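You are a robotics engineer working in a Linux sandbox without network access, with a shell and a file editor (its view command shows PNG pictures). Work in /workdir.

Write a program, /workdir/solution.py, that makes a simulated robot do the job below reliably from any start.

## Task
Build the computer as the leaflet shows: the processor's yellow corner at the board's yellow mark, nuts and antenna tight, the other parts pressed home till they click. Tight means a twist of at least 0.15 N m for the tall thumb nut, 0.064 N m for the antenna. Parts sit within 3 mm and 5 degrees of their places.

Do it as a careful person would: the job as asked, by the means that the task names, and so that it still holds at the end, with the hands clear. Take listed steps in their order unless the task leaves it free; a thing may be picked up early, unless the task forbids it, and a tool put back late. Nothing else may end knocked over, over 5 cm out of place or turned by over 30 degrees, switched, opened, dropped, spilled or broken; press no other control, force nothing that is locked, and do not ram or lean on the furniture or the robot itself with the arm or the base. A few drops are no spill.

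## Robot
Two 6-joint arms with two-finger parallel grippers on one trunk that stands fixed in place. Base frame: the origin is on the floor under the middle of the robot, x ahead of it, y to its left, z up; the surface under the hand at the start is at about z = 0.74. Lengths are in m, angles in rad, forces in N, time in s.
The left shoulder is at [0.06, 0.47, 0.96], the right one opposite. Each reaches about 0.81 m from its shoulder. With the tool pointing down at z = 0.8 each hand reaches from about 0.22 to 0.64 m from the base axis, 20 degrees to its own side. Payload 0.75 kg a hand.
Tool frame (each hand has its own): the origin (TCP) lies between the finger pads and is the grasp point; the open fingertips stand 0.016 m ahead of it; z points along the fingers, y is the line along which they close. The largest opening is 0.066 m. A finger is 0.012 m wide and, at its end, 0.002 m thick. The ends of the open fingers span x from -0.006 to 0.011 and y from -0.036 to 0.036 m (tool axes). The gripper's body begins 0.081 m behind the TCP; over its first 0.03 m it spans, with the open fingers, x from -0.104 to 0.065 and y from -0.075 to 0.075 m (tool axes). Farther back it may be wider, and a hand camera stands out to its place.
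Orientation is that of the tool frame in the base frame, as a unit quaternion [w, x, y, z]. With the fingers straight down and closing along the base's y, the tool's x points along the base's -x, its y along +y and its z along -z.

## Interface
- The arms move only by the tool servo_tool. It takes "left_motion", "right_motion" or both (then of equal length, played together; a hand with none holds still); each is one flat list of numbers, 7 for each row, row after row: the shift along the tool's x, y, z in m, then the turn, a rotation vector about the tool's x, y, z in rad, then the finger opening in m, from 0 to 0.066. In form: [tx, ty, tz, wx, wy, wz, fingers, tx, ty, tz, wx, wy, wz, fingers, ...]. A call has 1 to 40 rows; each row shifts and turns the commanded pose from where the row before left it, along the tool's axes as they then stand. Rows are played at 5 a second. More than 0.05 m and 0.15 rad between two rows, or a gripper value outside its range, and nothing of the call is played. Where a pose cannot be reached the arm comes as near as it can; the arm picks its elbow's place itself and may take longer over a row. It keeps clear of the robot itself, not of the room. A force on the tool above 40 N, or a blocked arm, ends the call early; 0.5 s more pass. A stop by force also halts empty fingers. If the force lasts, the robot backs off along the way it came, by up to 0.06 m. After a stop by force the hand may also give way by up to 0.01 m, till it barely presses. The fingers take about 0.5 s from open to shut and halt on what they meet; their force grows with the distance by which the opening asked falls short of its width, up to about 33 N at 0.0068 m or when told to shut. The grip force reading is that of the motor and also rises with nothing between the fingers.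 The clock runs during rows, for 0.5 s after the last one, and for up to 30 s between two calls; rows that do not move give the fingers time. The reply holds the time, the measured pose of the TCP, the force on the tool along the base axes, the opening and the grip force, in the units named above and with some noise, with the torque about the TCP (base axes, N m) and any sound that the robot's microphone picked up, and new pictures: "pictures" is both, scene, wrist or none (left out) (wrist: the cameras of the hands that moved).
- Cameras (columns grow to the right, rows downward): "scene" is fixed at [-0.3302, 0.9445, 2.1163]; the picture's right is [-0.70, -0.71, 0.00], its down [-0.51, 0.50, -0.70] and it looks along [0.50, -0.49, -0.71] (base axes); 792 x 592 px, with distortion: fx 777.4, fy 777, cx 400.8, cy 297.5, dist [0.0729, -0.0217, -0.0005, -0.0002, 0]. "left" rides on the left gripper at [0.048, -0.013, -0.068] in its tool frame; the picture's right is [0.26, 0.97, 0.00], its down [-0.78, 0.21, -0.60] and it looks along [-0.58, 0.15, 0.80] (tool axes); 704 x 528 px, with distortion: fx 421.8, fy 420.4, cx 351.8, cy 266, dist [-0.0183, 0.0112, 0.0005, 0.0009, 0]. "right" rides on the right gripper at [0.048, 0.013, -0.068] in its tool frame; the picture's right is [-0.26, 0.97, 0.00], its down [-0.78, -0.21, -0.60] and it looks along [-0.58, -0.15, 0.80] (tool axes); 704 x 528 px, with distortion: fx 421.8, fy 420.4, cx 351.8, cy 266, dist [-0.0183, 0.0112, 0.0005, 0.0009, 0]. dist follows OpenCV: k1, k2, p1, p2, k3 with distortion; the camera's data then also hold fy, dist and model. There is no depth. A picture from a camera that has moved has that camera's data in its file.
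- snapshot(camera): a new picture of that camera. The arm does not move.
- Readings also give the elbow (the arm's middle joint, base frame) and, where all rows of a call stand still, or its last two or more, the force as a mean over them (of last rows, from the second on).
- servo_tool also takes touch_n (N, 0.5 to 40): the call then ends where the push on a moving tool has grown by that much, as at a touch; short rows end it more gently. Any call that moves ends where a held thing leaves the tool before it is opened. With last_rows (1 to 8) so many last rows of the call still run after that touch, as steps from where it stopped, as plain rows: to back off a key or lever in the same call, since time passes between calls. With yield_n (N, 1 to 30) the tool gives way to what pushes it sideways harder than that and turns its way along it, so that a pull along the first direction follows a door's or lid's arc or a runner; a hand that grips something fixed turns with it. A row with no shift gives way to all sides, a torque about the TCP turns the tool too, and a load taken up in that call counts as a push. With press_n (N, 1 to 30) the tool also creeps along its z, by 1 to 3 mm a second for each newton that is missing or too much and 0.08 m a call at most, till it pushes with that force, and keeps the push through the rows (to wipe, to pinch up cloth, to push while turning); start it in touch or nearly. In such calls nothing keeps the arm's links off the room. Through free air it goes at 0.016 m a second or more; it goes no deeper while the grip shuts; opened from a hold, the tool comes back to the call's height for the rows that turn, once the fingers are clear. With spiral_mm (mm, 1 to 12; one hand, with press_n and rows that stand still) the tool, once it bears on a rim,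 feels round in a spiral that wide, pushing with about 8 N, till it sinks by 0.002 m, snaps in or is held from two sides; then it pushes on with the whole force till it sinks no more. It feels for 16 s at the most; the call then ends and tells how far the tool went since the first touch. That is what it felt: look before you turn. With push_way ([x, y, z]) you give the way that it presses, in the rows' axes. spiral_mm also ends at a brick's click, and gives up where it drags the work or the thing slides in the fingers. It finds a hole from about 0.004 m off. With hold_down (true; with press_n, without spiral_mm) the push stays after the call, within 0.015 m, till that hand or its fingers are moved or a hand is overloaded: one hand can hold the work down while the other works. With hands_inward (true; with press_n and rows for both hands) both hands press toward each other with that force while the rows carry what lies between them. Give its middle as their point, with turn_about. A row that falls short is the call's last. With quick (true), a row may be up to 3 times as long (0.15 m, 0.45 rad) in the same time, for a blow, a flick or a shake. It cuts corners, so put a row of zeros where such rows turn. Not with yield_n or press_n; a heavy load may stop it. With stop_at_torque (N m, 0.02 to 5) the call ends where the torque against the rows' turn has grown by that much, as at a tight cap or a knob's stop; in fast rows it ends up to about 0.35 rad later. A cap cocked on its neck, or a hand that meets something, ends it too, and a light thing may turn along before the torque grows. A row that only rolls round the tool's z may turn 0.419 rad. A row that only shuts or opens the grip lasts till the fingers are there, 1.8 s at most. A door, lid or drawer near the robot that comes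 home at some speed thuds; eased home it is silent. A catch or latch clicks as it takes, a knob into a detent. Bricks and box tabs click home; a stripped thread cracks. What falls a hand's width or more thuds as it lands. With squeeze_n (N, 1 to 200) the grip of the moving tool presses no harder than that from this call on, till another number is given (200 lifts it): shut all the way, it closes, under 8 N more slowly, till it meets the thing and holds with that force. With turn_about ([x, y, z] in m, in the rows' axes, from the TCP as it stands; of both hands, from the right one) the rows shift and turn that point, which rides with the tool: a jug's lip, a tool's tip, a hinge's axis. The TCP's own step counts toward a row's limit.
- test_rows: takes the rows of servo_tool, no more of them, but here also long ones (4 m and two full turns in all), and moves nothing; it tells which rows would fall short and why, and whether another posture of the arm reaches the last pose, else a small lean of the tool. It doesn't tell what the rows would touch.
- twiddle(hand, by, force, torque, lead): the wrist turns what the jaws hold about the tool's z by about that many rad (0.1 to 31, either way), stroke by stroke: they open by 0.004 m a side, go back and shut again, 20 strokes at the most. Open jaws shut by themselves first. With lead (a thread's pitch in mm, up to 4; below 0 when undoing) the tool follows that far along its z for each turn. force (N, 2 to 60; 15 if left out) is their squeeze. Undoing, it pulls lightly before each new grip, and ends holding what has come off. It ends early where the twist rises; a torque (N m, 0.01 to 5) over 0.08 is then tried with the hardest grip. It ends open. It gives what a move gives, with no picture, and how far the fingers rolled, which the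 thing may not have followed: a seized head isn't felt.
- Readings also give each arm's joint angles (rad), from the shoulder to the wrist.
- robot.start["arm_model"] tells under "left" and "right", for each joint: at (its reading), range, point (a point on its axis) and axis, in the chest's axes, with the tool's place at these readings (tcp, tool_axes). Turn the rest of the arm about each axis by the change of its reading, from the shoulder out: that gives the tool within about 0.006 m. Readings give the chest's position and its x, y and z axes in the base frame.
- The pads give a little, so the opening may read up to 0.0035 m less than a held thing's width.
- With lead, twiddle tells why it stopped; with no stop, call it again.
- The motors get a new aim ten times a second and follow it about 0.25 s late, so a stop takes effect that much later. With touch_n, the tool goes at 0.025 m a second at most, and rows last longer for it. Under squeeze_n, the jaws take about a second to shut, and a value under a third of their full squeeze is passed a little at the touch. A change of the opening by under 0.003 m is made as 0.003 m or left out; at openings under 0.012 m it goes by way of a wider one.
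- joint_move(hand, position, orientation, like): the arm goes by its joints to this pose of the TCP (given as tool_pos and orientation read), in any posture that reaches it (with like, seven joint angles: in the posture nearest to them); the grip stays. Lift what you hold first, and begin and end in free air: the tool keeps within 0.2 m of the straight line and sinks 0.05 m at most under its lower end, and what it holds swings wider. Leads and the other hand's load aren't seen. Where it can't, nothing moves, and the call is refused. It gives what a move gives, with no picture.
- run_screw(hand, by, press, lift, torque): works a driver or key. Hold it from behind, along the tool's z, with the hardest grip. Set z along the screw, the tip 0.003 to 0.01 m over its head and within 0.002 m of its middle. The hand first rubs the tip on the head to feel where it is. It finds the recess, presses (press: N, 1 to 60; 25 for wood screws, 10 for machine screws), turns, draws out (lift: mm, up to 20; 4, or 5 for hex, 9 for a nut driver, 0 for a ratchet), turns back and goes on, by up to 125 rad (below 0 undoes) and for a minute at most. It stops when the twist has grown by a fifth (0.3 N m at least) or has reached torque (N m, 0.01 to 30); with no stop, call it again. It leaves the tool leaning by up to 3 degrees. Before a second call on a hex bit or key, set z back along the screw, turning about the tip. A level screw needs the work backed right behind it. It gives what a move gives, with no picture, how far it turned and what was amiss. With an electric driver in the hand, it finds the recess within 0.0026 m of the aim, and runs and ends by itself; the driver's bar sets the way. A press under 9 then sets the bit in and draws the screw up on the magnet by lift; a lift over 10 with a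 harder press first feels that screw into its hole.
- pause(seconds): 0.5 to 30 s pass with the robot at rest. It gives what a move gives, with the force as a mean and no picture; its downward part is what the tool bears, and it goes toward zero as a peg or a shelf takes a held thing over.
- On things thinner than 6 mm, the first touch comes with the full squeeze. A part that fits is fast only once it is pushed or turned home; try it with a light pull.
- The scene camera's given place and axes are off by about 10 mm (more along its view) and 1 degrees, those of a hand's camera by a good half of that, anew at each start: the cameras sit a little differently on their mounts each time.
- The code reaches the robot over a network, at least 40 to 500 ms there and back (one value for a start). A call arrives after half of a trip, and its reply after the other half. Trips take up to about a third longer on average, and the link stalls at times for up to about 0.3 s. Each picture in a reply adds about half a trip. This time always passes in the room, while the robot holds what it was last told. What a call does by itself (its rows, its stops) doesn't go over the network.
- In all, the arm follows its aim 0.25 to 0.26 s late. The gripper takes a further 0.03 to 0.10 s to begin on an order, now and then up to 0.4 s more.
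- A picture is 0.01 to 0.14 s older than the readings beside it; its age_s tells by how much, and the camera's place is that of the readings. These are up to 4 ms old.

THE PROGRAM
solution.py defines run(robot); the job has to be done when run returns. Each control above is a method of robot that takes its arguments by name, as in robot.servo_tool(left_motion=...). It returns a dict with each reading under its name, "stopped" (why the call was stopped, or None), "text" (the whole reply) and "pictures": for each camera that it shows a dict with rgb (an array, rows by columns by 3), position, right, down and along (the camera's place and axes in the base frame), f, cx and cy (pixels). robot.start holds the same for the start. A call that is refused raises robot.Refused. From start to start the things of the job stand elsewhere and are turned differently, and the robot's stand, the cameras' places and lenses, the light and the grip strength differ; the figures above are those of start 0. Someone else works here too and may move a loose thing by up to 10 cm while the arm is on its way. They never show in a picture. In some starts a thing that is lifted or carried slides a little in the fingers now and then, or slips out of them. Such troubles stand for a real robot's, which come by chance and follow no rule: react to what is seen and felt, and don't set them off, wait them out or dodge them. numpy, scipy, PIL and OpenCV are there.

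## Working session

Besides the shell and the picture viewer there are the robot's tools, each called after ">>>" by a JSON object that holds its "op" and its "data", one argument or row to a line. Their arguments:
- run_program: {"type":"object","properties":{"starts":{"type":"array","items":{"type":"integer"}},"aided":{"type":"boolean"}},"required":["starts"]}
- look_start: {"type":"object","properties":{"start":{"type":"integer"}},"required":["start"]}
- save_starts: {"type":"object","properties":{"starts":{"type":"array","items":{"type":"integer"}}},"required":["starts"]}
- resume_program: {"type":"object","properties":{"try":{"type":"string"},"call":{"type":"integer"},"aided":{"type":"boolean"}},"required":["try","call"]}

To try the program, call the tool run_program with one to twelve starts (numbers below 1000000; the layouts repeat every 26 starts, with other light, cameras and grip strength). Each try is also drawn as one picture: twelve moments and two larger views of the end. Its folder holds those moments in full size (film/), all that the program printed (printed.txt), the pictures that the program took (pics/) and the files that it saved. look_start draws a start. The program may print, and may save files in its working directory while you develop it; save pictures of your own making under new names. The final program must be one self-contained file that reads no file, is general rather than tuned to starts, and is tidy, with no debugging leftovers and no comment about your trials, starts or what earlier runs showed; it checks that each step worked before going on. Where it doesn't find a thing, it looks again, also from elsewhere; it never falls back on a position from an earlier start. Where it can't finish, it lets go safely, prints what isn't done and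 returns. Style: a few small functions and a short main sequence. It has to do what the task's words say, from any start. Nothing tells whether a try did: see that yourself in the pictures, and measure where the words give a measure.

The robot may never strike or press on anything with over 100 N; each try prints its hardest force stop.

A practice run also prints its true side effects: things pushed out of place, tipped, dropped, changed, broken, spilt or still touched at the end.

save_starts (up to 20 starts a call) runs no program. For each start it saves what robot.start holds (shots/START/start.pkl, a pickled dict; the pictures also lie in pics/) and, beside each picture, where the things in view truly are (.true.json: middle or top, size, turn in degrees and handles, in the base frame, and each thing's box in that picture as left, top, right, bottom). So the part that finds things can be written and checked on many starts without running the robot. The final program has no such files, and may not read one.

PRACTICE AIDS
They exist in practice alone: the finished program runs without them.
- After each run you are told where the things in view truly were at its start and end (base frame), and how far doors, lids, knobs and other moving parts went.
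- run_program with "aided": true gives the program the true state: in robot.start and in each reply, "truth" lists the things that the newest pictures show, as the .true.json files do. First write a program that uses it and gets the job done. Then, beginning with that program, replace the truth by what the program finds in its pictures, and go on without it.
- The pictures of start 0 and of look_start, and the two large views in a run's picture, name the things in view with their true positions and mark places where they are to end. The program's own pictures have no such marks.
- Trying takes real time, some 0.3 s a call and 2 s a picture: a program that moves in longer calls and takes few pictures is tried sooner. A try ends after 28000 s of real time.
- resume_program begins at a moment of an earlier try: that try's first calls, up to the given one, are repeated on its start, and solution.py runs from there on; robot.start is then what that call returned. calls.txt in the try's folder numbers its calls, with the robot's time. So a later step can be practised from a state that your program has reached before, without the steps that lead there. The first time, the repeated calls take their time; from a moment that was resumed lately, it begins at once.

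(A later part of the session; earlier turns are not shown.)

>>> {"op": "run_program", "data": {
  "starts": [78,80,82,84,86,88,89,91,92,94,96,99],
  "aided": true
}}

```text
start 78: the program ran to its end; ended at 289 s after 155 calls; force stops 0; side effects: none; picture: runs/043_start78/film.png
truly, at the start (base frame, m): processor middle [0.683, 0.276, 0.759], turned -75.0 degrees; cooler middle [0.758, 0.378, 0.754], turned -78.0 degrees; tall thumb nut middle [0.635, 0.505, 0.76], turned -124.0 degrees; tall thumb nut middle [0.45, 0.477, 0.76], turned -79.0 degrees; cooler fan middle [0.634, 0.353, 0.748], turned -94.0 degrees; red memory stick middle [0.468, 0.359, 0.763], turned -99.0 degrees; white memory stick middle [0.474, 0.396, 0.763], turned -99.0 degrees; white memory stick middle [0.462, 0.321, 0.763], turned -99.0 degrees; red memory stick middle [0.456, 0.284, 0.763], turned -99.0 degrees; graphics card middle [0.71, -0.279, 0.782], turned -95.0 degrees; sound card middle [0.661, -0.275, 0.773], turned -95.0 degrees; teal drive middle [0.565, -0.153, 0.794], turned -90.0 degrees; teal drive middle [0.565, -0.201, 0.794], turned -90.0 degrees; purple heat sink middle [0.535, -0.275, 0.748], turned -128.0 degrees; yellow flash stick middle [0.331, -0.16, 0.77], turned -69.0 degrees; antenna middle [0.352, -0.217, 0.801], turned -69.0 degrees
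truly, at the end (base frame, m): processor middle [0.454, 0.093, 0.766], turned -89.0 degrees; cooler middle [0.825, 0.4, 0.754], turned -78.0 degrees; tall thumb nut middle [0.635, 0.505, 0.76], turned -124.0 degrees; tall thumb nut middle [0.45, 0.477, 0.76], turned -79.0 degrees; cooler fan middle [0.634, 0.353, 0.748], turned -94.0 degrees; red memory stick middle [0.468, 0.359, 0.763], turned -99.0 degrees; white memory stick middle [0.474, 0.396, 0.763], turned -99.0 degrees; white memory stick middle [0.462, 0.321, 0.763], turned -99.0 degrees; red memory stick middle [0.456, 0.284, 0.763], turned -99.0 degrees; graphics card middle [0.71, -0.279, 0.782], turned -95.0 degrees; sound card middle [0.661, -0.275, 0.773], turned -95.0 degrees; teal drive middle [0.565, -0.153, 0.794], turned -90.0 degrees; teal drive middle [0.565, -0.201, 0.794], turned -90.0 degrees; purple heat sink middle [0.535, -0.275, 0.748], turned -128.0 degrees; yellow flash stick middle [0.331, -0.16, 0.77], turned -69.0 degrees; antenna middle [0.352, -0.217, 0.801], turned -69.0 degrees
113 mishap I have lost the cooler
123 mishap I cannot get hold of the cooler
129 mishap I cannot get hold of the cooler
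135 mishap I cannot get hold of the cooler
141 mishap I cannot get hold of the cooler
147 mishap I cannot get hold of the cooler
SKIP cooler I cannot get hold of the cooler
Stopped: I cannot get hold of the cooler
Not done: cooler, thumb nut, thumb nut, fan, white memory stick, white memory stick, red memory stick, red memory stick, drive, drive, flash stick, heat sink, antenna, graphics card, sound card
calls 155 pictures 34 clock 289.2 cpu 49

start 80: the program ran to its end; ended at 1997 s after 969 calls; force stops 0; side effects: none; picture: runs/043_start80/film.png
truly, at the start (base frame, m): processor middle [0.622, 0.287, 0.759], turned -73.0 degrees; cooler middle [0.738, 0.364, 0.754], turned -84.0 degrees; tall thumb nut middle [0.508, 0.501, 0.76], turned -90.0 degrees; tall thumb nut middle [0.632, 0.463, 0.76], turned -102.0 degrees; cooler fan middle [0.745, 0.471, 0.748], turned -59.0 degrees; red memory stick middle [0.463, 0.364, 0.763], turned -80.0 degrees; white memory stick middle [0.456, 0.401, 0.763], turned -80.0 degrees; white memory stick middle [0.47, 0.326, 0.763], turned -80.0 degrees; red memory stick middle [0.477, 0.289, 0.763], turned -80.0 degrees; graphics card middle [0.704, -0.275, 0.782], turned -101.0 degrees; sound card middle [0.655, -0.266, 0.773], turned -101.0 degrees; teal drive middle [0.544, -0.157, 0.794], turned -94.0 degrees; teal drive middle [0.541, -0.205, 0.794], turned -94.0 degrees; purple heat sink middle [0.554, -0.337, 0.748], turned -123.0 degrees; yellow flash stick middle [0.327, -0.081, 0.77], turned -95.0 degrees; antenna middle [0.321, -0.141, 0.801], turned -95.0 degrees
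truly, at the end (base frame, m): cooler middle [0.451, 0.102, 0.783], turned -89.0 degrees; tall thumb nut middle [0.497, 0.102, 0.793], turned 136.0 degrees; tall thumb nut middle [0.405, 0.101, 0.793], turned 120.0 degrees; cooler fan middle [0.451, 0.102, 0.805], turned 180.0 degrees; red memory stick middle [0.449, 0.182, 0.778], turned -89.0 degrees; white memory stick middle [0.449, 0.159, 0.778], turned -89.0 degrees; white memory stick middle [0.45, 0.043, 0.778], turned 91.0 degrees; red memory stick middle [0.45, 0.02, 0.778], turned 91.0 degrees; graphics card middle [0.349, 0.121, 0.798], turned -89.0 degrees; sound card middle [0.3, 0.136, 0.788], turned -89.0 degrees; teal drive middle [0.472, -0.065, 0.801], turned -90.0 degrees; teal drive middle [0.472, -0.034, 0.801], turned -90.0 degrees; purple heat sink middle [0.33, 0.005, 0.768], turned -90.0 degrees; yellow flash stick middle [0.372, -0.054, 0.777], turned -90.0 degrees; antenna middle [0.312, -0.055, 0.808], turned -98.0 degrees; memory holder middle [0.463, 0.346, 0.75], turned -80.0 degrees
132 mishap I have lost the cooler
The computer is built.
calls 969 pictures 233 clock 1997.1 cpu 127

start 82: the program ran to its end; ended at 511 s after 271 calls; force stops 0; side effects: gc cooler is still touched; picture: runs/043_start82/film.png
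truly, at the start (base frame, m): processor middle [0.715, 0.222, 0.759], turned -124.0 degrees; cooler middle [0.694, 0.385, 0.754], turned -97.0 degrees; tall thumb nut middle [0.432, 0.464, 0.76], turned -111.0 degrees; tall thumb nut middle [0.568, 0.468, 0.76], turned -108.0 degrees; cooler fan middle [0.633, 0.469, 0.748], turned -89.0 degrees; red memory stick middle [0.508, 0.35, 0.763], turned -82.0 degrees; white memory stick middle [0.502, 0.387, 0.763], turned -82.0 degrees; white memory stick middle [0.513, 0.312, 0.763], turned -82.0 degrees; red memory stick middle [0.518, 0.275, 0.763], turned -82.0 degrees; graphics card middle [0.653, -0.251, 0.782], turned -100.0 degrees; sound card middle [0.605, -0.242, 0.773], turned -100.0 degrees; teal drive middle [0.505, -0.166, 0.794], turned -90.0 degrees; teal drive middle [0.505, -0.214, 0.794], turned -90.0 degrees; purple heat sink middle [0.442, -0.315, 0.748], turned -102.0 degrees; yellow flash stick middle [0.347, -0.132, 0.77], turned -90.0 degrees; antenna middle [0.347, -0.192, 0.801], turned -90.0 degrees
truly, at the end (base frame, m): processor middle [0.443, 0.093, 0.766], turned -89.0 degrees; cooler middle [0.443, 0.099, 0.815], turned -90.0 degrees; tall thumb nut middle [0.432, 0.464, 0.76], turned -111.0 degrees; tall thumb nut middle [0.568, 0.468, 0.76], turned -108.0 degrees; cooler fan middle [0.633, 0.469, 0.748], turned -89.0 degrees; red memory stick middle [0.508, 0.35, 0.763], turned -82.0 degrees; white memory stick middle [0.502, 0.387, 0.763], turned -82.0 degrees; white memory stick middle [0.513, 0.312, 0.763], turned -82.0 degrees; red memory stick middle [0.518, 0.275, 0.763], turned -82.0 degrees; graphics card middle [0.653, -0.251, 0.782], turned -100.0 degrees; sound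 card middle [0.605, -0.242, 0.773], turned -100.0 degrees; teal drive middle [0.505, -0.166, 0.794], turned -90.0 degrees; teal drive middle [0.505, -0.214, 0.794], turned -90.0 degrees; purple heat sink middle [0.442, -0.315, 0.748], turned -102.0 degrees; yellow flash stick middle [0.347, -0.132, 0.77], turned -90.0 degrees; antenna middle [0.347, -0.192, 0.801], turned -90.0 degrees
84 mishap the fingers have missed the processor
153 mishap the right arm does not get through
162 mishap the right arm does not get through
171 mishap the right arm does not get through
180 mishap the right arm does not get through
189 mishap the right arm does not get through
198 mishap the right arm does not get through
SKIP cooler the right arm does not get through
Stopped: the right arm does not get through
206 mishap the left arm does not get through
219 mishap the left arm does not get through
232 mishap the left arm does not get through
245 mishap the left arm does not get through
258 mishap the left arm does not get through
271 mishap the left arm does not get through
The hands are not clear: the left arm does not get through
Not done: cooler, thumb nut, thumb nut, fan, white memory stick, white memory stick, red memory stick, red memory stick, drive, drive, flash stick, heat sink, antenna, graphics card, sound card
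calls 271 pictures 36 clock 511.0 cpu 65

start 84: the program ran to its end; ended at 1759 s after 971 calls; force stops 0; side effects: none; picture: runs/043_start84/film.png
truly, at the start (base frame, m): processor middle [0.645, 0.212, 0.759], turned -108.0 degrees; cooler middle [0.605, 0.324, 0.754], turned -96.0 degrees; tall thumb nut middle [0.641, 0.413, 0.76], turned -113.0 degrees; tall thumb nut middle [0.49, 0.41, 0.76], turned -116.0 degrees; cooler fan middle [0.594, 0.478, 0.748], turned -100.0 degrees; red memory stick middle [0.422, 0.313, 0.763], turned -85.0 degrees; white memory stick middle [0.419, 0.351, 0.763], turned -85.0 degrees; white memory stick middle [0.426, 0.276, 0.763], turned -85.0 degrees; red memory stick middle [0.429, 0.238, 0.763], turned -85.0 degrees; graphics card middle [0.67, -0.311, 0.782], turned -93.0 degrees; sound card middle [0.621, -0.308, 0.773], turned -93.0 degrees; teal drive middle [0.515, -0.223, 0.794], turned -72.0 degrees; teal drive middle [0.53, -0.268, 0.794], turned -72.0 degrees; purple heat sink middle [0.476, -0.349, 0.748], turned -92.0 degrees; yellow flash stick middle [0.38, -0.195, 0.77], turned -58.0 degrees; antenna middle [0.412, -0.246, 0.801], turned -58.0 degrees
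truly, at the end (base frame, m): cooler middle [0.393, 0.045, 0.783], turned -90.0 degrees; tall thumb nut middle [0.347, 0.045, 0.793], turned -149.0 degrees; tall thumb nut middle [0.439, 0.046, 0.793], turned 51.0 degrees; cooler fan middle [0.393, 0.045, 0.805], turned -90.0 degrees; red memory stick middle [0.39, 0.127, 0.778], turned -90.0 degrees; white memory stick middle [0.391, 0.104, 0.778], turned -90.0 degrees; white memory stick middle [0.391, -0.012, 0.779], turned 91.0 degrees; red memory stick middle [0.391, -0.035, 0.778], turned 91.0 degrees; graphics card middle [0.29, 0.065, 0.798], turned -90.0 degrees; sound card middle [0.243, 0.08, 0.788], turned -90.0 degrees; teal drive middle [0.413, -0.09, 0.801], turned -89.0 degrees; teal drive middle [0.413, -0.121, 0.801], turned -90.0 degrees; purple heat sink middle [0.271, -0.051, 0.768], turned -89.0 degrees; yellow flash stick middle [0.313, -0.109, 0.777], turned -89.0 degrees; antenna middle [0.253, -0.11, 0.808], turned -43.0 degrees; memory holder middle [0.418, 0.297, 0.75], turned -84.0 degrees
120 mishap I have lost the cooler
The computer is built.
calls 971 pictures 241 clock 1759.0 cpu 127

start 86: the program ran to its end; ended at 2156 s after 1052 calls; force stops 0; side effects: none; picture: runs/043_start86/film.png
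truly, at the start (base frame, m): processor middle [0.741, 0.291, 0.759], turned -108.0 degrees; cooler middle [0.693, 0.421, 0.754], turned -110.0 degrees; tall thumb nut middle [0.526, 0.441, 0.76], turned -67.0 degrees; tall thumb nut middle [0.578, 0.414, 0.76], turned -99.0 degrees; cooler fan middle [0.639, 0.513, 0.748], turned -89.0 degrees; red memory stick middle [0.358, 0.388, 0.763], turned -78.0 degrees; white memory stick middle [0.35, 0.425, 0.763], turned -78.0 degrees; white memory stick middle [0.366, 0.351, 0.763], turned -78.0 degrees; red memory stick middle [0.373, 0.314, 0.763], turned -78.0 degrees; graphics card middle [0.691, -0.197, 0.782], turned -74.0 degrees; sound card middle [0.643, -0.21, 0.773], turned -74.0 degrees; teal drive middle [0.522, -0.122, 0.794], turned -79.0 degrees; teal drive middle [0.531, -0.169, 0.794], turned -79.0 degrees; purple heat sink middle [0.385, -0.18, 0.748], turned -81.0 degrees; yellow flash stick middle [0.359, -0.059, 0.77], turned -104.0 degrees; antenna middle [0.345, -0.117, 0.801], turned -104.0 degrees
truly, at the end (base frame, m): cooler middle [0.422, 0.145, 0.783], turned -91.0 degrees; tall thumb nut middle [0.468, 0.145, 0.793], turned -109.0 degrees; tall thumb nut middle [0.376, 0.146, 0.793], turned -146.0 degrees; cooler fan middle [0.422, 0.145, 0.805], turned -89.0 degrees; red memory stick middle [0.421, 0.227, 0.778], turned -90.0 degrees; white memory stick middle [0.42, 0.204, 0.778], turned -90.0 degrees; white memory stick middle [0.42, 0.088, 0.778], turned 90.0 degrees; red memory stick middle [0.42, 0.065, 0.778], turned 90.0 degrees; graphics card middle [0.32, 0.166, 0.798], turned -90.0 degrees; sound card middle [0.272, 0.182, 0.788], turned -89.0 degrees; teal drive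 middle [0.441, 0.009, 0.801], turned -90.0 degrees; teal drive middle [0.441, -0.022, 0.801], turned -90.0 degrees; purple heat sink middle [0.3, 0.05, 0.768], turned 90.0 degrees; yellow flash stick middle [0.341, -0.009, 0.777], turned -90.0 degrees; antenna middle [0.281, -0.009, 0.808], turned -85.0 degrees; memory holder middle [0.358, 0.372, 0.75], turned -77.0 degrees
882 mishap the fingers have slipped off the antenna
The computer is built.
calls 1052 pictures 245 clock 2156.1 cpu 136

start 88: the program ran to its end; ended at 1955 s after 933 calls; force stops 0; side effects: none; picture: runs/043_start88/film.png
truly, at the start (base frame, m): processor middle [0.688, 0.318, 0.759], turned -108.0 degrees; cooler middle [0.614, 0.419, 0.754], turned -73.0 degrees; tall thumb nut middle [0.586, 0.553, 0.76], turned -116.0 degrees; tall thumb nut middle [0.507, 0.526, 0.76], turned -107.0 degrees; cooler fan middle [0.655, 0.54, 0.748], turned -69.0 degrees; red memory stick middle [0.433, 0.417, 0.763], turned -91.0 degrees; white memory stick middle [0.433, 0.455, 0.763], turned -91.0 degrees; white memory stick middle [0.432, 0.379, 0.763], turned -91.0 degrees; red memory stick middle [0.431, 0.341, 0.763], turned -91.0 degrees; graphics card middle [0.636, -0.218, 0.782], turned -87.0 degrees; sound card middle [0.587, -0.221, 0.773], turned -87.0 degrees; teal drive middle [0.49, -0.11, 0.794], turned -92.0 degrees; teal drive middle [0.489, -0.158, 0.794], turned -92.0 degrees; purple heat sink middle [0.486, -0.27, 0.748], turned -78.0 degrees; yellow flash stick middle [0.317, -0.028, 0.77], turned -104.0 degrees; antenna middle [0.303, -0.086, 0.801], turned -104.0 degrees
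truly, at the end (base frame, m): cooler middle [0.403, 0.154, 0.783], turned -93.0 degrees; tall thumb nut middle [0.358, 0.155, 0.793], turned -155.0 degrees; tall thumb nut middle [0.45, 0.151, 0.793], turned -153.0 degrees; cooler fan middle [0.403, 0.154, 0.805], turned -93.0 degrees; red memory stick middle [0.406, 0.234, 0.778], turned -93.0 degrees; white memory stick middle [0.405, 0.211, 0.778], turned -93.0 degrees; white memory stick middle [0.399, 0.095, 0.778], turned -93.0 degrees; red memory stick middle [0.398, 0.072, 0.778], turned 88.0 degrees; graphics card middle [0.303, 0.178, 0.798], turned -92.0 degrees; sound card middle [0.256, 0.196, 0.788], turned -92.0 degrees; teal drive middle [0.418, 0.016, 0.801], turned -93.0 degrees; teal drive middle [0.416, -0.015, 0.801], turned -93.0 degrees; purple heat sink middle [0.278, 0.063, 0.768], turned 87.0 degrees; yellow flash stick middle [0.317, 0.002, 0.777], turned -93.0 degrees; antenna middle [0.257, 0.005, 0.808], turned -90.0 degrees; memory holder middle [0.429, 0.399, 0.75], turned -90.0 degrees
708 mishap I have lost the heat sink
The computer is built.
calls 933 pictures 238 clock 1955.1 cpu 134

start 89: the program ran to its end; ended at 1721 s after 940 calls; force stops 0; side effects: none; picture: runs/043_start89/film.png
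truly, at the start (base frame, m): processor middle [0.573, 0.242, 0.759], turned -92.0 degrees; cooler middle [0.609, 0.324, 0.754], turned -77.0 degrees; tall thumb nut middle [0.467, 0.442, 0.76], turned -88.0 degrees; tall thumb nut middle [0.499, 0.392, 0.76], turned -86.0 degrees; cooler fan middle [0.703, 0.437, 0.748], turned -92.0 degrees; red memory stick middle [0.45, 0.298, 0.763], turned -91.0 degrees; white memory stick middle [0.451, 0.336, 0.763], turned -91.0 degrees; white memory stick middle [0.45, 0.26, 0.763], turned -91.0 degrees; red memory stick middle [0.449, 0.222, 0.763], turned -91.0 degrees; graphics card middle [0.682, -0.328, 0.782], turned -91.0 degrees; sound card middle [0.633, -0.327, 0.773], turned -91.0 degrees; teal drive middle [0.513, -0.224, 0.794], turned -84.0 degrees; teal drive middle [0.518, -0.271, 0.794], turned -84.0 degrees; purple heat sink middle [0.397, -0.284, 0.748], turned -91.0 degrees; yellow flash stick middle [0.365, -0.158, 0.77], turned -90.0 degrees; antenna middle [0.365, -0.218, 0.801], turned -90.0 degrees
truly, at the end (base frame, m): cooler middle [0.403, 0.049, 0.783], turned -89.0 degrees; tall thumb nut middle [0.45, 0.049, 0.793], turned -71.0 degrees; tall thumb nut middle [0.358, 0.048, 0.793], turned -157.0 degrees; cooler fan middle [0.403, 0.049, 0.805], turned -89.0 degrees; red memory stick middle [0.401, 0.13, 0.778], turned -89.0 degrees; white memory stick middle [0.401, 0.107, 0.778], turned -89.0 degrees; white memory stick middle [0.402, -0.009, 0.779], turned 91.0 degrees; red memory stick middle [0.402, -0.032, 0.778], turned 91.0 degrees; graphics card middle [0.301, 0.068, 0.798], turned -89.0 degrees; sound card middle [0.253, 0.083, 0.788], turned -90.0 degrees; teal drive middle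 [0.425, -0.087, 0.801], turned -89.0 degrees; teal drive middle [0.425, -0.118, 0.801], turned -89.0 degrees; purple heat sink middle [0.283, -0.048, 0.768], turned -89.0 degrees; yellow flash stick middle [0.325, -0.107, 0.777], turned -89.0 degrees; antenna middle [0.265, -0.108, 0.808], turned -73.0 degrees; memory holder middle [0.446, 0.282, 0.75], turned -91.0 degrees
The computer is built.
calls 940 pictures 225 clock 1721.1 cpu 124

start 91: the program ran to its end; ended at 1867 s after 943 calls; force stops 0; side effects: none; picture: runs/043_start91/film.png
truly, at the start (base frame, m): processor middle [0.685, 0.243, 0.759], turned -111.0 degrees; cooler middle [0.732, 0.33, 0.754], turned -101.0 degrees; tall thumb nut middle [0.631, 0.393, 0.76], turned -60.0 degrees; tall thumb nut middle [0.61, 0.302, 0.76], turned -124.0 degrees; cooler fan middle [0.776, 0.436, 0.748], turned -95.0 degrees; red memory stick middle [0.498, 0.303, 0.763], turned -86.0 degrees; white memory stick middle [0.495, 0.341, 0.763], turned -86.0 degrees; white memory stick middle [0.501, 0.265, 0.763], turned -86.0 degrees; red memory stick middle [0.504, 0.227, 0.763], turned -86.0 degrees; graphics card middle [0.707, -0.326, 0.782], turned -95.0 degrees; sound card middle [0.658, -0.321, 0.773], turned -95.0 degrees; teal drive middle [0.543, -0.23, 0.794], turned -81.0 degrees; teal drive middle [0.55, -0.278, 0.794], turned -81.0 degrees; purple heat sink middle [0.491, -0.362, 0.748], turned -70.0 degrees; yellow flash stick middle [0.385, -0.131, 0.77], turned -121.0 degrees; antenna middle [0.355, -0.182, 0.801], turned -121.0 degrees
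truly, at the end (base frame, m): cooler middle [0.422, 0.066, 0.783], turned -89.0 degrees; tall thumb nut middle [0.468, 0.066, 0.793], turned -79.0 degrees; tall thumb nut middle [0.376, 0.065, 0.793], turned -172.0 degrees; cooler fan middle [0.422, 0.066, 0.805], turned -89.0 degrees; red memory stick middle [0.419, 0.146, 0.779], turned -89.0 degrees; white memory stick middle [0.42, 0.123, 0.778], turned -89.0 degrees; white memory stick middle [0.421, 0.007, 0.778], turned -89.0 degrees; red memory stick middle [0.421, -0.016, 0.778], turned -89.0 degrees; graphics card middle [0.32, 0.084, 0.798], turned -89.0 degrees; sound card middle [0.273, 0.099, 0.788], turned -89.0 degrees; teal drive middle [0.444, -0.071, 0.801], turned -90.0 degrees; teal drive middle [0.444, -0.102, 0.801], turned -89.0 degrees; purple heat sink middle [0.301, -0.032, 0.768], turned -89.0 degrees; yellow flash stick middle [0.344, -0.091, 0.777], turned -89.0 degrees; antenna middle [0.284, -0.091, 0.808], turned -133.0 degrees; memory holder middle [0.494, 0.287, 0.75], turned -85.0 degrees
The computer is built.
calls 943 pictures 228 clock 1867.3 cpu 126

start 92: the program ran to its end; ended at 2116 s after 1028 calls; force stops 0; side effects: none; picture: runs/043_start92/film.png
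truly, at the start (base frame, m): processor middle [0.625, 0.292, 0.759], turned -88.0 degrees; cooler middle [0.733, 0.331, 0.754], turned -89.0 degrees; tall thumb nut middle [0.582, 0.396, 0.76], turned -104.0 degrees; tall thumb nut middle [0.446, 0.402, 0.76], turned -102.0 degrees; cooler fan middle [0.652, 0.438, 0.748], turned -73.0 degrees; red memory stick middle [0.466, 0.295, 0.763], turned -102.0 degrees; white memory stick middle [0.474, 0.332, 0.763], turned -102.0 degrees; white memory stick middle [0.458, 0.258, 0.763], turned -102.0 degrees; red memory stick middle [0.45, 0.221, 0.763], turned -102.0 degrees; graphics card middle [0.683, -0.291, 0.782], turned -71.0 degrees; sound card middle [0.637, -0.307, 0.773], turned -71.0 degrees; teal drive middle [0.519, -0.23, 0.794], turned -107.0 degrees; teal drive middle [0.505, -0.276, 0.794], turned -107.0 degrees; purple heat sink middle [0.493, -0.388, 0.748], turned -111.0 degrees; yellow flash stick middle [0.343, -0.097, 0.77], turned -105.0 degrees; antenna middle [0.328, -0.155, 0.801], turned -105.0 degrees
truly, at the end (base frame, m): cooler middle [0.413, 0.062, 0.783], turned -90.0 degrees; tall thumb nut middle [0.367, 0.061, 0.793], turned -173.0 degrees; tall thumb nut middle [0.459, 0.061, 0.793], turned 128.0 degrees; cooler fan middle [0.413, 0.062, 0.805], turned -89.0 degrees; red memory stick middle [0.411, 0.142, 0.778], turned -90.0 degrees; white memory stick middle [0.411, 0.119, 0.779], turned -90.0 degrees; white memory stick middle [0.411, 0.003, 0.778], turned 91.0 degrees; red memory stick middle [0.411, -0.02, 0.778], turned 91.0 degrees; graphics card middle [0.311, 0.081, 0.798], turned -90.0 degrees; sound card middle [0.264, 0.096, 0.788], turned -89.0 degrees;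 teal drive middle [0.433, -0.106, 0.801], turned -90.0 degrees; teal drive middle [0.433, -0.075, 0.801], turned -90.0 degrees; purple heat sink middle [0.291, -0.035, 0.768], turned -90.0 degrees; yellow flash stick middle [0.333, -0.093, 0.777], turned -89.0 degrees; antenna middle [0.273, -0.094, 0.808], turned -102.0 degrees; memory holder middle [0.457, 0.278, 0.75], turned -102.0 degrees
84 mishap the board has not come along
The computer is built.
calls 1028 pictures 235 clock 2115.4 cpu 123

start 94: the program ran to its end; ended at 2448 s after 1120 calls; force stops 0; side effects: none; picture: runs/043_start94/film.png
truly, at the start (base frame, m): processor middle [0.714, 0.256, 0.759], turned -68.0 degrees; cooler middle [0.696, 0.418, 0.754], turned -106.0 degrees; tall thumb nut middle [0.445, 0.539, 0.76], turned -90.0 degrees; tall thumb nut middle [0.379, 0.415, 0.76], turned -106.0 degrees; cooler fan middle [0.691, 0.538, 0.748], turned -54.0 degrees; red memory stick middle [0.49, 0.392, 0.763], turned -87.0 degrees; white memory stick middle [0.488, 0.43, 0.763], turned -87.0 degrees; white memory stick middle [0.492, 0.354, 0.763], turned -87.0 degrees; red memory stick middle [0.494, 0.316, 0.763], turned -87.0 degrees; graphics card middle [0.665, -0.224, 0.782], turned -92.0 degrees; sound card middle [0.615, -0.222, 0.773], turned -92.0 degrees; teal drive middle [0.5, -0.106, 0.794], turned -94.0 degrees; teal drive middle [0.497, -0.154, 0.794], turned -94.0 degrees; purple heat sink middle [0.429, -0.245, 0.748], turned -121.0 degrees; yellow flash stick middle [0.349, -0.09, 0.77], turned -127.0 degrees; antenna middle [0.313, -0.138, 0.801], turned -127.0 degrees
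truly, at the end (base frame, m): cooler middle [0.43, 0.144, 0.783], turned -90.0 degrees; tall thumb nut middle [0.445, 0.539, 0.76], turned -90.0 degrees; tall thumb nut middle [0.477, 0.143, 0.793], turned -34.0 degrees; cooler fan middle [0.43, 0.144, 0.805], turned 180.0 degrees; red memory stick middle [0.429, 0.224, 0.778], turned -90.0 degrees; white memory stick middle [0.429, 0.201, 0.778], turned -90.0 degrees; white memory stick middle [0.429, 0.085, 0.778], turned -90.0 degrees; red memory stick middle [0.429, 0.062, 0.778], turned -90.0 degrees; graphics card middle [0.329, 0.163, 0.798], turned -90.0 degrees; sound card middle [0.281, 0.179, 0.788], turned -90.0 degrees; teal drive middle [0.451, 0.007, 0.801], turned -90.0 degrees; teal drive middle [0.45, -0.024, 0.801], turned -90.0 degrees; purple heat sink middle [0.309, 0.048, 0.768], turned 90.0 degrees; yellow flash stick middle [0.351, -0.012, 0.777], turned -88.0 degrees; antenna middle [0.291, -0.011, 0.808], turned -113.0 degrees; memory holder middle [0.487, 0.373, 0.75], turned -87.0 degrees
277 mishap I cannot reach the thumb nut
283 mishap I cannot reach the thumb nut
289 mishap I cannot reach the thumb nut
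295 mishap I cannot reach the thumb nut
301 mishap I cannot reach the thumb nut
307 mishap I cannot reach the thumb nut
SKIP thumb nut I cannot reach the thumb nut
765 mishap the heat sink does not go in
863 mishap the heat sink does not go in
Not done: thumb nut
calls 1120 pictures 296 clock 2447.9 cpu 241

start 96: the program ran to its end; ended at 1919 s after 1004 calls; force stops 0; side effects: none; picture: runs/043_start96/film.png
truly, at the start (base frame, m): processor middle [0.662, 0.287, 0.759], turned -95.0 degrees; cooler middle [0.718, 0.366, 0.754], turned -89.0 degrees; tall thumb nut middle [0.64, 0.497, 0.76], turned -106.0 degrees; tall thumb nut middle [0.625, 0.448, 0.76], turned -69.0 degrees; cooler fan middle [0.743, 0.471, 0.748], turned -93.0 degrees; red memory stick middle [0.501, 0.343, 0.763], turned -101.0 degrees; white memory stick middle [0.508, 0.38, 0.763], turned -101.0 degrees; white memory stick middle [0.493, 0.305, 0.763], turned -101.0 degrees; red memory stick middle [0.486, 0.268, 0.763], turned -101.0 degrees; graphics card middle [0.698, -0.23, 0.782], turned -97.0 degrees; sound card middle [0.649, -0.224, 0.773], turned -97.0 degrees; teal drive middle [0.545, -0.155, 0.794], turned -86.0 degrees; teal drive middle [0.548, -0.203, 0.794], turned -86.0 degrees; purple heat sink middle [0.442, -0.197, 0.748], turned -69.0 degrees; yellow flash stick middle [0.368, -0.112, 0.77], turned -109.0 degrees; antenna middle [0.348, -0.169, 0.801], turned -109.0 degrees
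truly, at the end (base frame, m): cooler middle [0.442, 0.094, 0.783], turned -90.0 degrees; tall thumb nut middle [0.489, 0.093, 0.793], turned -168.0 degrees; tall thumb nut middle [0.397, 0.093, 0.793], turned -155.0 degrees; cooler fan middle [0.442, 0.094, 0.805], turned -88.0 degrees; red memory stick middle [0.441, 0.174, 0.778], turned -90.0 degrees; white memory stick middle [0.441, 0.151, 0.778], turned -89.0 degrees; white memory stick middle [0.442, 0.035, 0.778], turned 91.0 degrees; red memory stick middle [0.442, 0.012, 0.778], turned 91.0 degrees; graphics card middle [0.341, 0.112, 0.798], turned -90.0 degrees; sound card middle [0.293, 0.127, 0.788], turned -90.0 degrees; teal drive middle [0.464, -0.043, 0.801], turned -90.0 degrees; teal drive middle [0.464, -0.074, 0.801], turned -90.0 degrees; purple heat sink middle [0.322, -0.004, 0.768], turned -89.0 degrees; yellow flash stick middle [0.364, -0.062, 0.777], turned -90.0 degrees; antenna middle [0.304, -0.063, 0.808], turned -81.0 degrees; memory holder middle [0.491, 0.327, 0.75], turned -100.0 degrees
The computer is built.
calls 1004 pictures 239 clock 1918.7 cpu 139

start 99: the program ran to its end; ended at 1865 s after 986 calls; force stops 0; side effects: none; picture: runs/043_start99/film.png
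truly, at the start (base frame, m): processor middle [0.665, 0.266, 0.759], turned -84.0 degrees; cooler middle [0.674, 0.372, 0.754], turned -83.0 degrees; tall thumb nut middle [0.559, 0.486, 0.76], turned -98.0 degrees; tall thumb nut middle [0.505, 0.489, 0.76], turned -115.0 degrees; cooler fan middle [0.639, 0.462, 0.748], turned -53.0 degrees; red memory stick middle [0.487, 0.34, 0.763], turned -99.0 degrees; white memory stick middle [0.493, 0.378, 0.763], turned -99.0 degrees; white memory stick middle [0.482, 0.303, 0.763], turned -99.0 degrees; red memory stick middle [0.476, 0.265, 0.763], turned -99.0 degrees; graphics card middle [0.676, -0.203, 0.782], turned -87.0 degrees; sound card middle [0.626, -0.206, 0.773], turned -87.0 degrees; teal drive middle [0.519, -0.162, 0.794], turned -86.0 degrees; teal drive middle [0.522, -0.21, 0.794], turned -86.0 degrees; purple heat sink middle [0.497, -0.306, 0.748], turned -62.0 degrees; yellow flash stick middle [0.373, -0.218, 0.77], turned -73.0 degrees; antenna middle [0.391, -0.275, 0.801], turned -73.0 degrees
truly, at the end (base frame, m): cooler middle [0.44, 0.092, 0.783], turned -90.0 degrees; tall thumb nut middle [0.487, 0.092, 0.793], turned -146.0 degrees; tall thumb nut middle [0.395, 0.091, 0.793], turned -151.0 degrees; cooler fan middle [0.44, 0.092, 0.805], turned -90.0 degrees; red memory stick middle [0.439, 0.172, 0.778], turned -90.0 degrees; white memory stick middle [0.439, 0.149, 0.778], turned -90.0 degrees; white memory stick middle [0.439, 0.034, 0.778], turned 91.0 degrees; red memory stick middle [0.439, 0.01, 0.778], turned 90.0 degrees; graphics card middle [0.338, 0.111, 0.798], turned -89.0 degrees; sound card middle [0.291, 0.127, 0.788], turned -89.0 degrees; teal drive middle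 [0.461, -0.044, 0.801], turned -90.0 degrees; teal drive middle [0.461, -0.075, 0.801], turned -90.0 degrees; purple heat sink middle [0.319, -0.005, 0.768], turned -90.0 degrees; yellow flash stick middle [0.361, -0.064, 0.777], turned -89.0 degrees; antenna middle [0.301, -0.064, 0.808], turned -28.0 degrees; memory holder middle [0.479, 0.326, 0.75], turned -99.0 degrees
153 mishap something has stopped the left hand
The computer is built.
calls 986 pictures 249 clock 1864.5 cpu 127
```

```bash
cd /workdir && wc -l src/* && cat src/a_* src/b_* src/c_*
```

```text
   81 src/a_geometry.py
   84 src/b_solids.py
  136 src/c_parts.py
  235 src/d_vision.py
  101 src/e_belief.py
  198 src/f_arms.py
  120 src/g_moves.py
  150 src/h_desk.py
  127 src/i_finding.py
  198 src/j_taking.py
  139 src/k_fitting.py
   96 src/l_main.py
 1665 total
"""Builds the toy computer of the leaflet with two soft arms and their hand cameras.

Every part, the board and the fingers are known as 3D shapes. Fitting their edges to the hand
camera's pictures tells where a part stands, how it sits in the fingers and where its seat is.
"""
import copy
import itertools

import cv2
import numpy as np
from scipy.spatial.transform import Rotation

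MM, DEG = 1e-3, np.pi / 180
TABLE_Z = 0.74
X, Y, Z = np.eye(3)
norm = np.linalg.norm


# ---------------------------------------------------------------- poses

def rot(vector):
    return cv2.Rodrigues(np.asarray(vector, float))[0]


def rotvec(R):
    return Rotation.from_matrix(R[:3, :3]).as_rotvec()


def pose(R=np.eye(3), p=(0, 0, 0)):
    T = np.eye(4)
    T[:3, :3], T[:3, 3] = R, p
    return T


def shift(x=0.0, y=0.0, z=0.0):
    return pose(p=(x, y, z))


def turn(axis, angle):
    return pose(rot(axis * angle))


def inv(T):
    return pose(T[:3, :3].T, -T[:3, :3].T @ T[:3, 3])


def apply(T, points):
    return np.asarray(points) @ T[:3, :3].T + T[:3, 3]


def twist_of(T):
    return np.r_[T[:3, 3], rotvec(T)]


def moved(T, twist):
    """T shifted and turned along its own axes."""
    return T @ pose(rot(twist[3:]), twist[:3])


def adjoint(T):
    """Maps a small twist in T's own axes to the same motion in the axes that T is given in."""
    R, p = T[:3, :3], T[:3, 3]
    return np.block([[R, np.cross(p, R.T).T], [np.zeros((3, 3)), R]])


def yaw_of(T):
    return np.arctan2(T[1, 0] - T[0, 1], T[0, 0] + T[1, 1])


def on_table(x, y, yaw, z=0.0):
    return shift(x, y, TABLE_Z + z) @ turn(Z, yaw)


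def wrap(angle, period=2 * np.pi):
    return (angle + period / 2) % period - period / 2


def spread(mm, degrees):
    """Standard deviations of a twist, one column for each of its six ways."""
    return np.diag(np.r_[np.ones(3) * mm * MM, np.ones(3) * degrees * DEG])


# ---------------------------------------------------------------- shapes

DULL, OUTLINED, SHARP = range(3)


class Solid:
    """A convex piece between two rings of corners (mm), with a colour. Pictures show none of its edges, its outline or all."""

    def __init__(self, lower, upper, colour, look=SHARP):
        lower, upper = np.array(lower, float) * MM, np.array(upper, float) * MM
        n = len(lower)
        ring, after = np.arange(n), (np.arange(n) + 1) % n
        self.corners, self.colour, self.look = np.r_[lower, upper], np.array(colour, float), look
        sides = np.cross(upper[after] - lower, upper - lower[after])
        caps = [np.cross(c - c[0], c[after] - c[0]).sum(0) for c in (lower, upper)]
        normals = np.r_[sides, caps]
        middles = np.r_[(lower + upper + lower[after] + upper[after]) / 4, [lower.mean(0), upper.mean(0)]]
        normals *= np.sign(np.sum(normals * (middles - self.corners.mean(0)), 1))[:, None]
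        self.normals = normals / norm(normals, axis=1)[:, None]
        self.offsets = np.sum(self.normals * middles, 1)
        self.edges = self.corners[np.r_[np.c_[ring, after], np.c_[ring, after] + n, np.c_[after, after + n]]]
        self.edge_faces = np.r_[np.c_[ring, ring * 0 + n], np.c_[ring, ring * 0 + n + 1], np.c_[ring, after]]

    def placed(self, T):
        twin = copy.copy(self)
        twin.corners, twin.edges, twin.normals = apply(T, self.corners), apply(T, self.edges), self.normals @ T[:3, :3].T
        twin.offsets = self.offsets + twin.normals @ T[:3, 3]
        return twin


def prism(outline, z, colour, taper=1.0, look=SHARP):
    outline = np.array(outline, float)
    top = outline.mean(0) + (outline - outline.mean(0)) * taper
    return Solid([(*p, z[0]) for p in outline], [(*p, z[1]) for p in top], colour, look)


def box(x, y, z, colour, look=SHARP):
    """Each extent is a pair (from, to), or a half size about zero."""
    x, y = [(-e, e) if np.isscalar(e) else e for e in (x, y)]
    return prism([(x[0], y[0]), (x[1], y[0]), (x[1], y[1]), (x[0], y[1])], z, colour, look=look)


def post(x, y, radius, z, colour, taper=1.0, sides=20, look=SHARP):
    a = np.arange(sides) * 2 * np.pi / sides
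    return prism(np.c_[x + radius * np.cos(a), y + radius * np.sin(a)], z, colour, taper, look)


def frame(x, y, inner, outer, z, colour, floor=None):
    """Four walls round a pocket, whose bottom may have a colour of its own."""
    (a, b), (c, d) = inner, outer
    pieces = [((-c, -a), (-d, d)), ((a, c), (-d, d)), ((-a, a), (-d, -b)), ((-a, a), (b, d))]
    walls = [box(np.add(u, x), np.add(v, y), z, colour) for u, v in pieces]
    return walls + ([box((x - a, x + a), (y - b, y + b), (z[0], z[1] - 2.5), floor, DULL)] if floor else [])


def pierced(x, radius, half, z, colour, sides=16):
    """A plate with a round hole in its middle."""
    a = np.arange(sides + 1) * 2 * np.pi / sides
    rays = np.c_[np.cos(a), np.sin(a)]
    inner, outer = rays * radius + (x, 0), rays / np.abs(rays).max(1)[:, None] * half + (x, 0)
    return [prism([inner[k], outer[k], outer[k + 1], inner[k + 1]], z, colour) for k in range(sides)]


class Shape:
    """Solids that move together."""

    def __init__(self, solids):
        self.solids = solids
        self.first_face = first = np.cumsum([0] + [len(s.normals) for s in solids])[:-1]
        self.corners = np.concatenate([s.corners for s in solids])
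        self.first_corner = np.cumsum([0] + [len(s.corners) for s in solids])[:-1]
        self.normals = np.concatenate([s.normals for s in solids])
        self.offsets = np.concatenate([s.offsets for s in solids])
        self.edges = np.concatenate([s.edges for s in solids])
        self.edge_faces = np.concatenate([s.edge_faces + k for s, k in zip(solids, first)])
        a, b = self.normals[self.edge_faces.T]
        self.looks = np.minimum(np.concatenate([[s.look] * len(s.edges) for s in solids]), np.where(np.sum(a * b, 1) > 0.8, OUTLINED, SHARP))
        self.low, self.high = self.corners.min(0), self.corners.max(0)

    def distance(self, points):
        """How far points lie outside the shape, at least."""
        beyond = points @ self.normals.T - self.offsets
        return np.maximum.reduceat(beyond, self.first_face, 1).min(1)


# ---------------------------------------------------------------- the kit (mm; x away from the robot, y left)

TABLE, GREEN, GOLD, CREAM = (160, 192, 218), (50, 112, 76), (182, 155, 65), (235, 238, 225)
RED, WHITE, GREY, BLUE = (160, 58, 52), (215, 222, 222), (175, 190, 197), (53, 102, 175)
YELLOW, TRAY, CAGE, STEEL = (215, 190, 68), (78, 82, 88), (140, 150, 160), (195, 198, 200)
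BLACK, BRASS, COPPER, ORANGE = (50, 53, 58), (115, 95, 35), (120, 72, 45), (185, 108, 55)
TEAL, PURPLE, SHROUD, DARK = (50, 145, 157), (112, 70, 175), (75, 82, 93), (22, 24, 26)
ALLOY = (160, 163, 163)
DECK, PCB, STUD = 10.5, 20.0, 46.0


def tint(colour, factor):
    return tuple(np.multiply(colour, factor))


def slot(x, y, inner, outer, colour):
    return frame(x, y, inner, outer, (PCB, PCB + 6.8), colour, tint(colour, 0.5))


def board():
    solids = [box((-169.4, 79.2), (-181.4, 117.2), (3, DECK), TRAY), box((-162.6, 72.4), (-118.3, 109.6), (PCB - 0.3, PCB), GREEN),
              *frame(0, 0, (21, 21), (25, 25), (PCB, 25.5), CREAM), box(21, 21, (PCB, 22.6), tint(CREAM, 0.85)),
              box(18, 18, (22.6, 22.7), GOLD), prism([(-18.7, 35.2), (-35.2, 35.2), (-35.2, 18.7)], (PCB, PCB + 0.1), YELLOW),
              *slot(-90, 20, (2.6, 45.1), (4.55, 48.4), GREY), *slot(-150, 35, (2.6, 17.6), (4.55, 20.9), BLUE),
              *frame(-122, -96.1, (31.5, 11.7), (35, 13.9), (PCB, 22.5), BLACK),
              *frame(-80.1, -155, (2.8, 6.5), (7.9, 12), (DECK, 22.5), STEEL, DARK),
              post(-140.1, -155, 5.85, (DECK, 20.6), BRASS, sides=6), post(-140.1, -155, 2.85, (20.6, 27.8), BRASS)]
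    for s in (-1, 1):
        solids += slot(-2.1, 58 * s, (66, 2.55), (69.3, 4.55), WHITE) + slot(-2.1, 81 * s, (66, 2.55), (69.3, 4.55), RED)
        solids += [post(STUD * s, 0, 4.95, (PCB, 28), tint(GREEN, 0.8)), post(STUD * s, 0, 4.95, (28, 28.1), STEEL),
                   post(STUD * s, 0, 3, (28.1, 42), STEEL)]
        solids += frame(19.9, -151.4 + 15.5 * s, (35.6, 4.6), (41.9, 12), (DECK, 32.7), CAGE, DARK)
    return solids + [box((-22, 61.8), (-155, -147.8), (DECK, 32.7), CAGE)]


def processor():
    return [box(18, 18, (0, 1.5), GOLD, DULL), box(20, 20, (1.5, 2.75), GREEN), box(16.6, 16.6, (2.75, 5.4), GREEN, DULL),
            box(16.6, 16.6, (5.4, 5.5), ALLOY), prism([(-14.9, 14.9), (-4.6, 14.9), (-14.9, 4.6)], (6, 6.05), YELLOW)]


def pedestal():
    return [box(25, 25, (0, 3.8), TRAY), box(12, 12, (3.8, 16), tint(TRAY, 0.7), DULL)]


def cooler():
    solids = [box(28, 28, (0, 5.2), COPPER), box(26, 26, (5.2, 5.7), tint(COPPER, 0.5), DULL)]
    solids += [box(28, (y - 0.75, y + 0.75), (5.2, 28), ALLOY, SHARP if abs(y) > 22 else DULL) for y in np.linspace(-27.25, 27.25, 15)]
    for s in (-1, 1):
        solids += pierced(STUD * s, 3.9, (10, 11), (0, 3), ALLOY) + [box((28 * s, 36 * s), 11, (0, 3), ALLOY)]
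    return solids


def nut():
    return [post(0, 0, 5.95, (0, 29.3), BLACK), post(0, 0, 10.45, (29.3, 39.1), BLACK), post(0, 0, 10.45, (39.1, 40), BLACK, 0.91),
            post(0, 0, 3.2, (40, 40.05), DARK)]


def fan():
    return [box(28, 28, (0, 15.5), BLACK), post(0, 0, 23, (15.5, 16), ORANGE, look=DULL)]


def memory(colour):
    labels = [box((5 * s, 55 * s), 3.6, (20.3, 27.2), BLACK) for s in (-1, 1)]
    return [box(64.5, 0.8, (0, 6), GOLD), box(66.2, 3.45, (6, 36), colour)] + labels


def drive():
    return [box(35, 4, (0, 100), TEAL)]


def flash():
    plug = 12.5
    return [box(2.25, 6, (0, plug), STEEL), box(4.2, 9.2, (plug, 52), YELLOW)]


def antenna():
    collar, knee, rod = 12.3, 53, 6.7
    return [post(0, 0, 7.3, (0, collar), BRASS), post(0, 0, rod, (collar, knee), BLACK),
            post(0, 0, rod, (knee, 93), BLACK, 0.6)]


def heat_sink():
    base, fin = 6, 1.05
    fins = [box(31, (y - fin, y + fin), (base, 16), PURPLE) for y in np.linspace(fin - 11, 11 - fin, 5)]
    return fins + [box(31, 11, (0, base), PURPLE), box(30, 10, (base, 14), tint(PURPLE, 0.4), DULL)]


def graphics_card():
    fans = [post(0, 0, 29, (0, 0.05), DARK, sides=28).placed(shift(-0.0258, 0.038 * s, 0.0395) @ turn(Y, -np.pi / 2)) for s in (-1, 1)]
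    return fans + [box(0.8, 44, (0, 7), GOLD), box(0.9, 80, (7, 75), tint(GREEN, 0.5)), box((-25.8, -1), 78.8, (9.3, 71.3), SHROUD)]


def sound_card():
    return [box(0.8, 17, (0, 7), GOLD), box(1.1, 50, (7, 55.7), BLUE, OUTLINED), box(3.7, 34.5, (9.5, 47.3), BLUE, OUTLINED)]


def rack(x, y, height):
    return [box(x, y, (0, height), TRAY)]


def memory_rack():
    return rack(75, 75, 20)


def drive_rack():
    return rack(43, 50, 22)


def holder():
    return rack(18, 55, 15)


def card_rack():
    return rack(55, 90, 26)


def trunk():
    """The room that the robot keeps its hands out of."""
    return [box((-300, 160), 600, (600, 810), DARK, DULL)] + [post(60, y, 115, (810, 1000), DARK, sides=12, look=DULL) for y in (-470, 470)]


def hand(gap):
    """Fingers, rail, cameras and wrist in the tool frame."""
    def strut(tip, knee, y, z):
        rings = ((tip, (0, 1.8), 17.6), (knee, y, z))
        return [[(x[0], y[0], z), (x[0], y[1], z), (x[1], y[1], z), (x[1], y[0], z)] for x, y, z in rings]

    pieces = [(*strut((8.5, 2), (19.55, 9.95), (4.9, 27), -39), SHARP), (*strut((-1.3, 3), (-25, -9.3), (6.4, 23.5), -48), SHARP)]
    for knuckle in ([(19, -36.5), (25, -45), (27.5, -51), (27, -57), (21, -60), (10, -42)],
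                    [(-22, -40), (-30, -51), (-30, -57), (-21, -60), (-8, -46)], [(-21, -58), (21, -58), (21, -82), (-21, -82)]):
        pieces.append(([(x, 5, z) for x, z in knuckle], [(x, 25, z) for x, z in knuckle], DULL))
    fingers = [Solid(*(np.array([a, b]) + (0, gap / MM / 2, 0)) * (1, s, 1), DARK, look) for a, b, look in pieces for s in (-1, 1)]
    body = [((-30, 24), 75, (-115, -81)), ((-104, -30), 25, (-160, -96)), ((-35, 35), 35, (-215, -115)), ((24, 62), 25, (-100, -86))]
    return fingers + [box(*extents, DARK, DULL) for extents in body]
```

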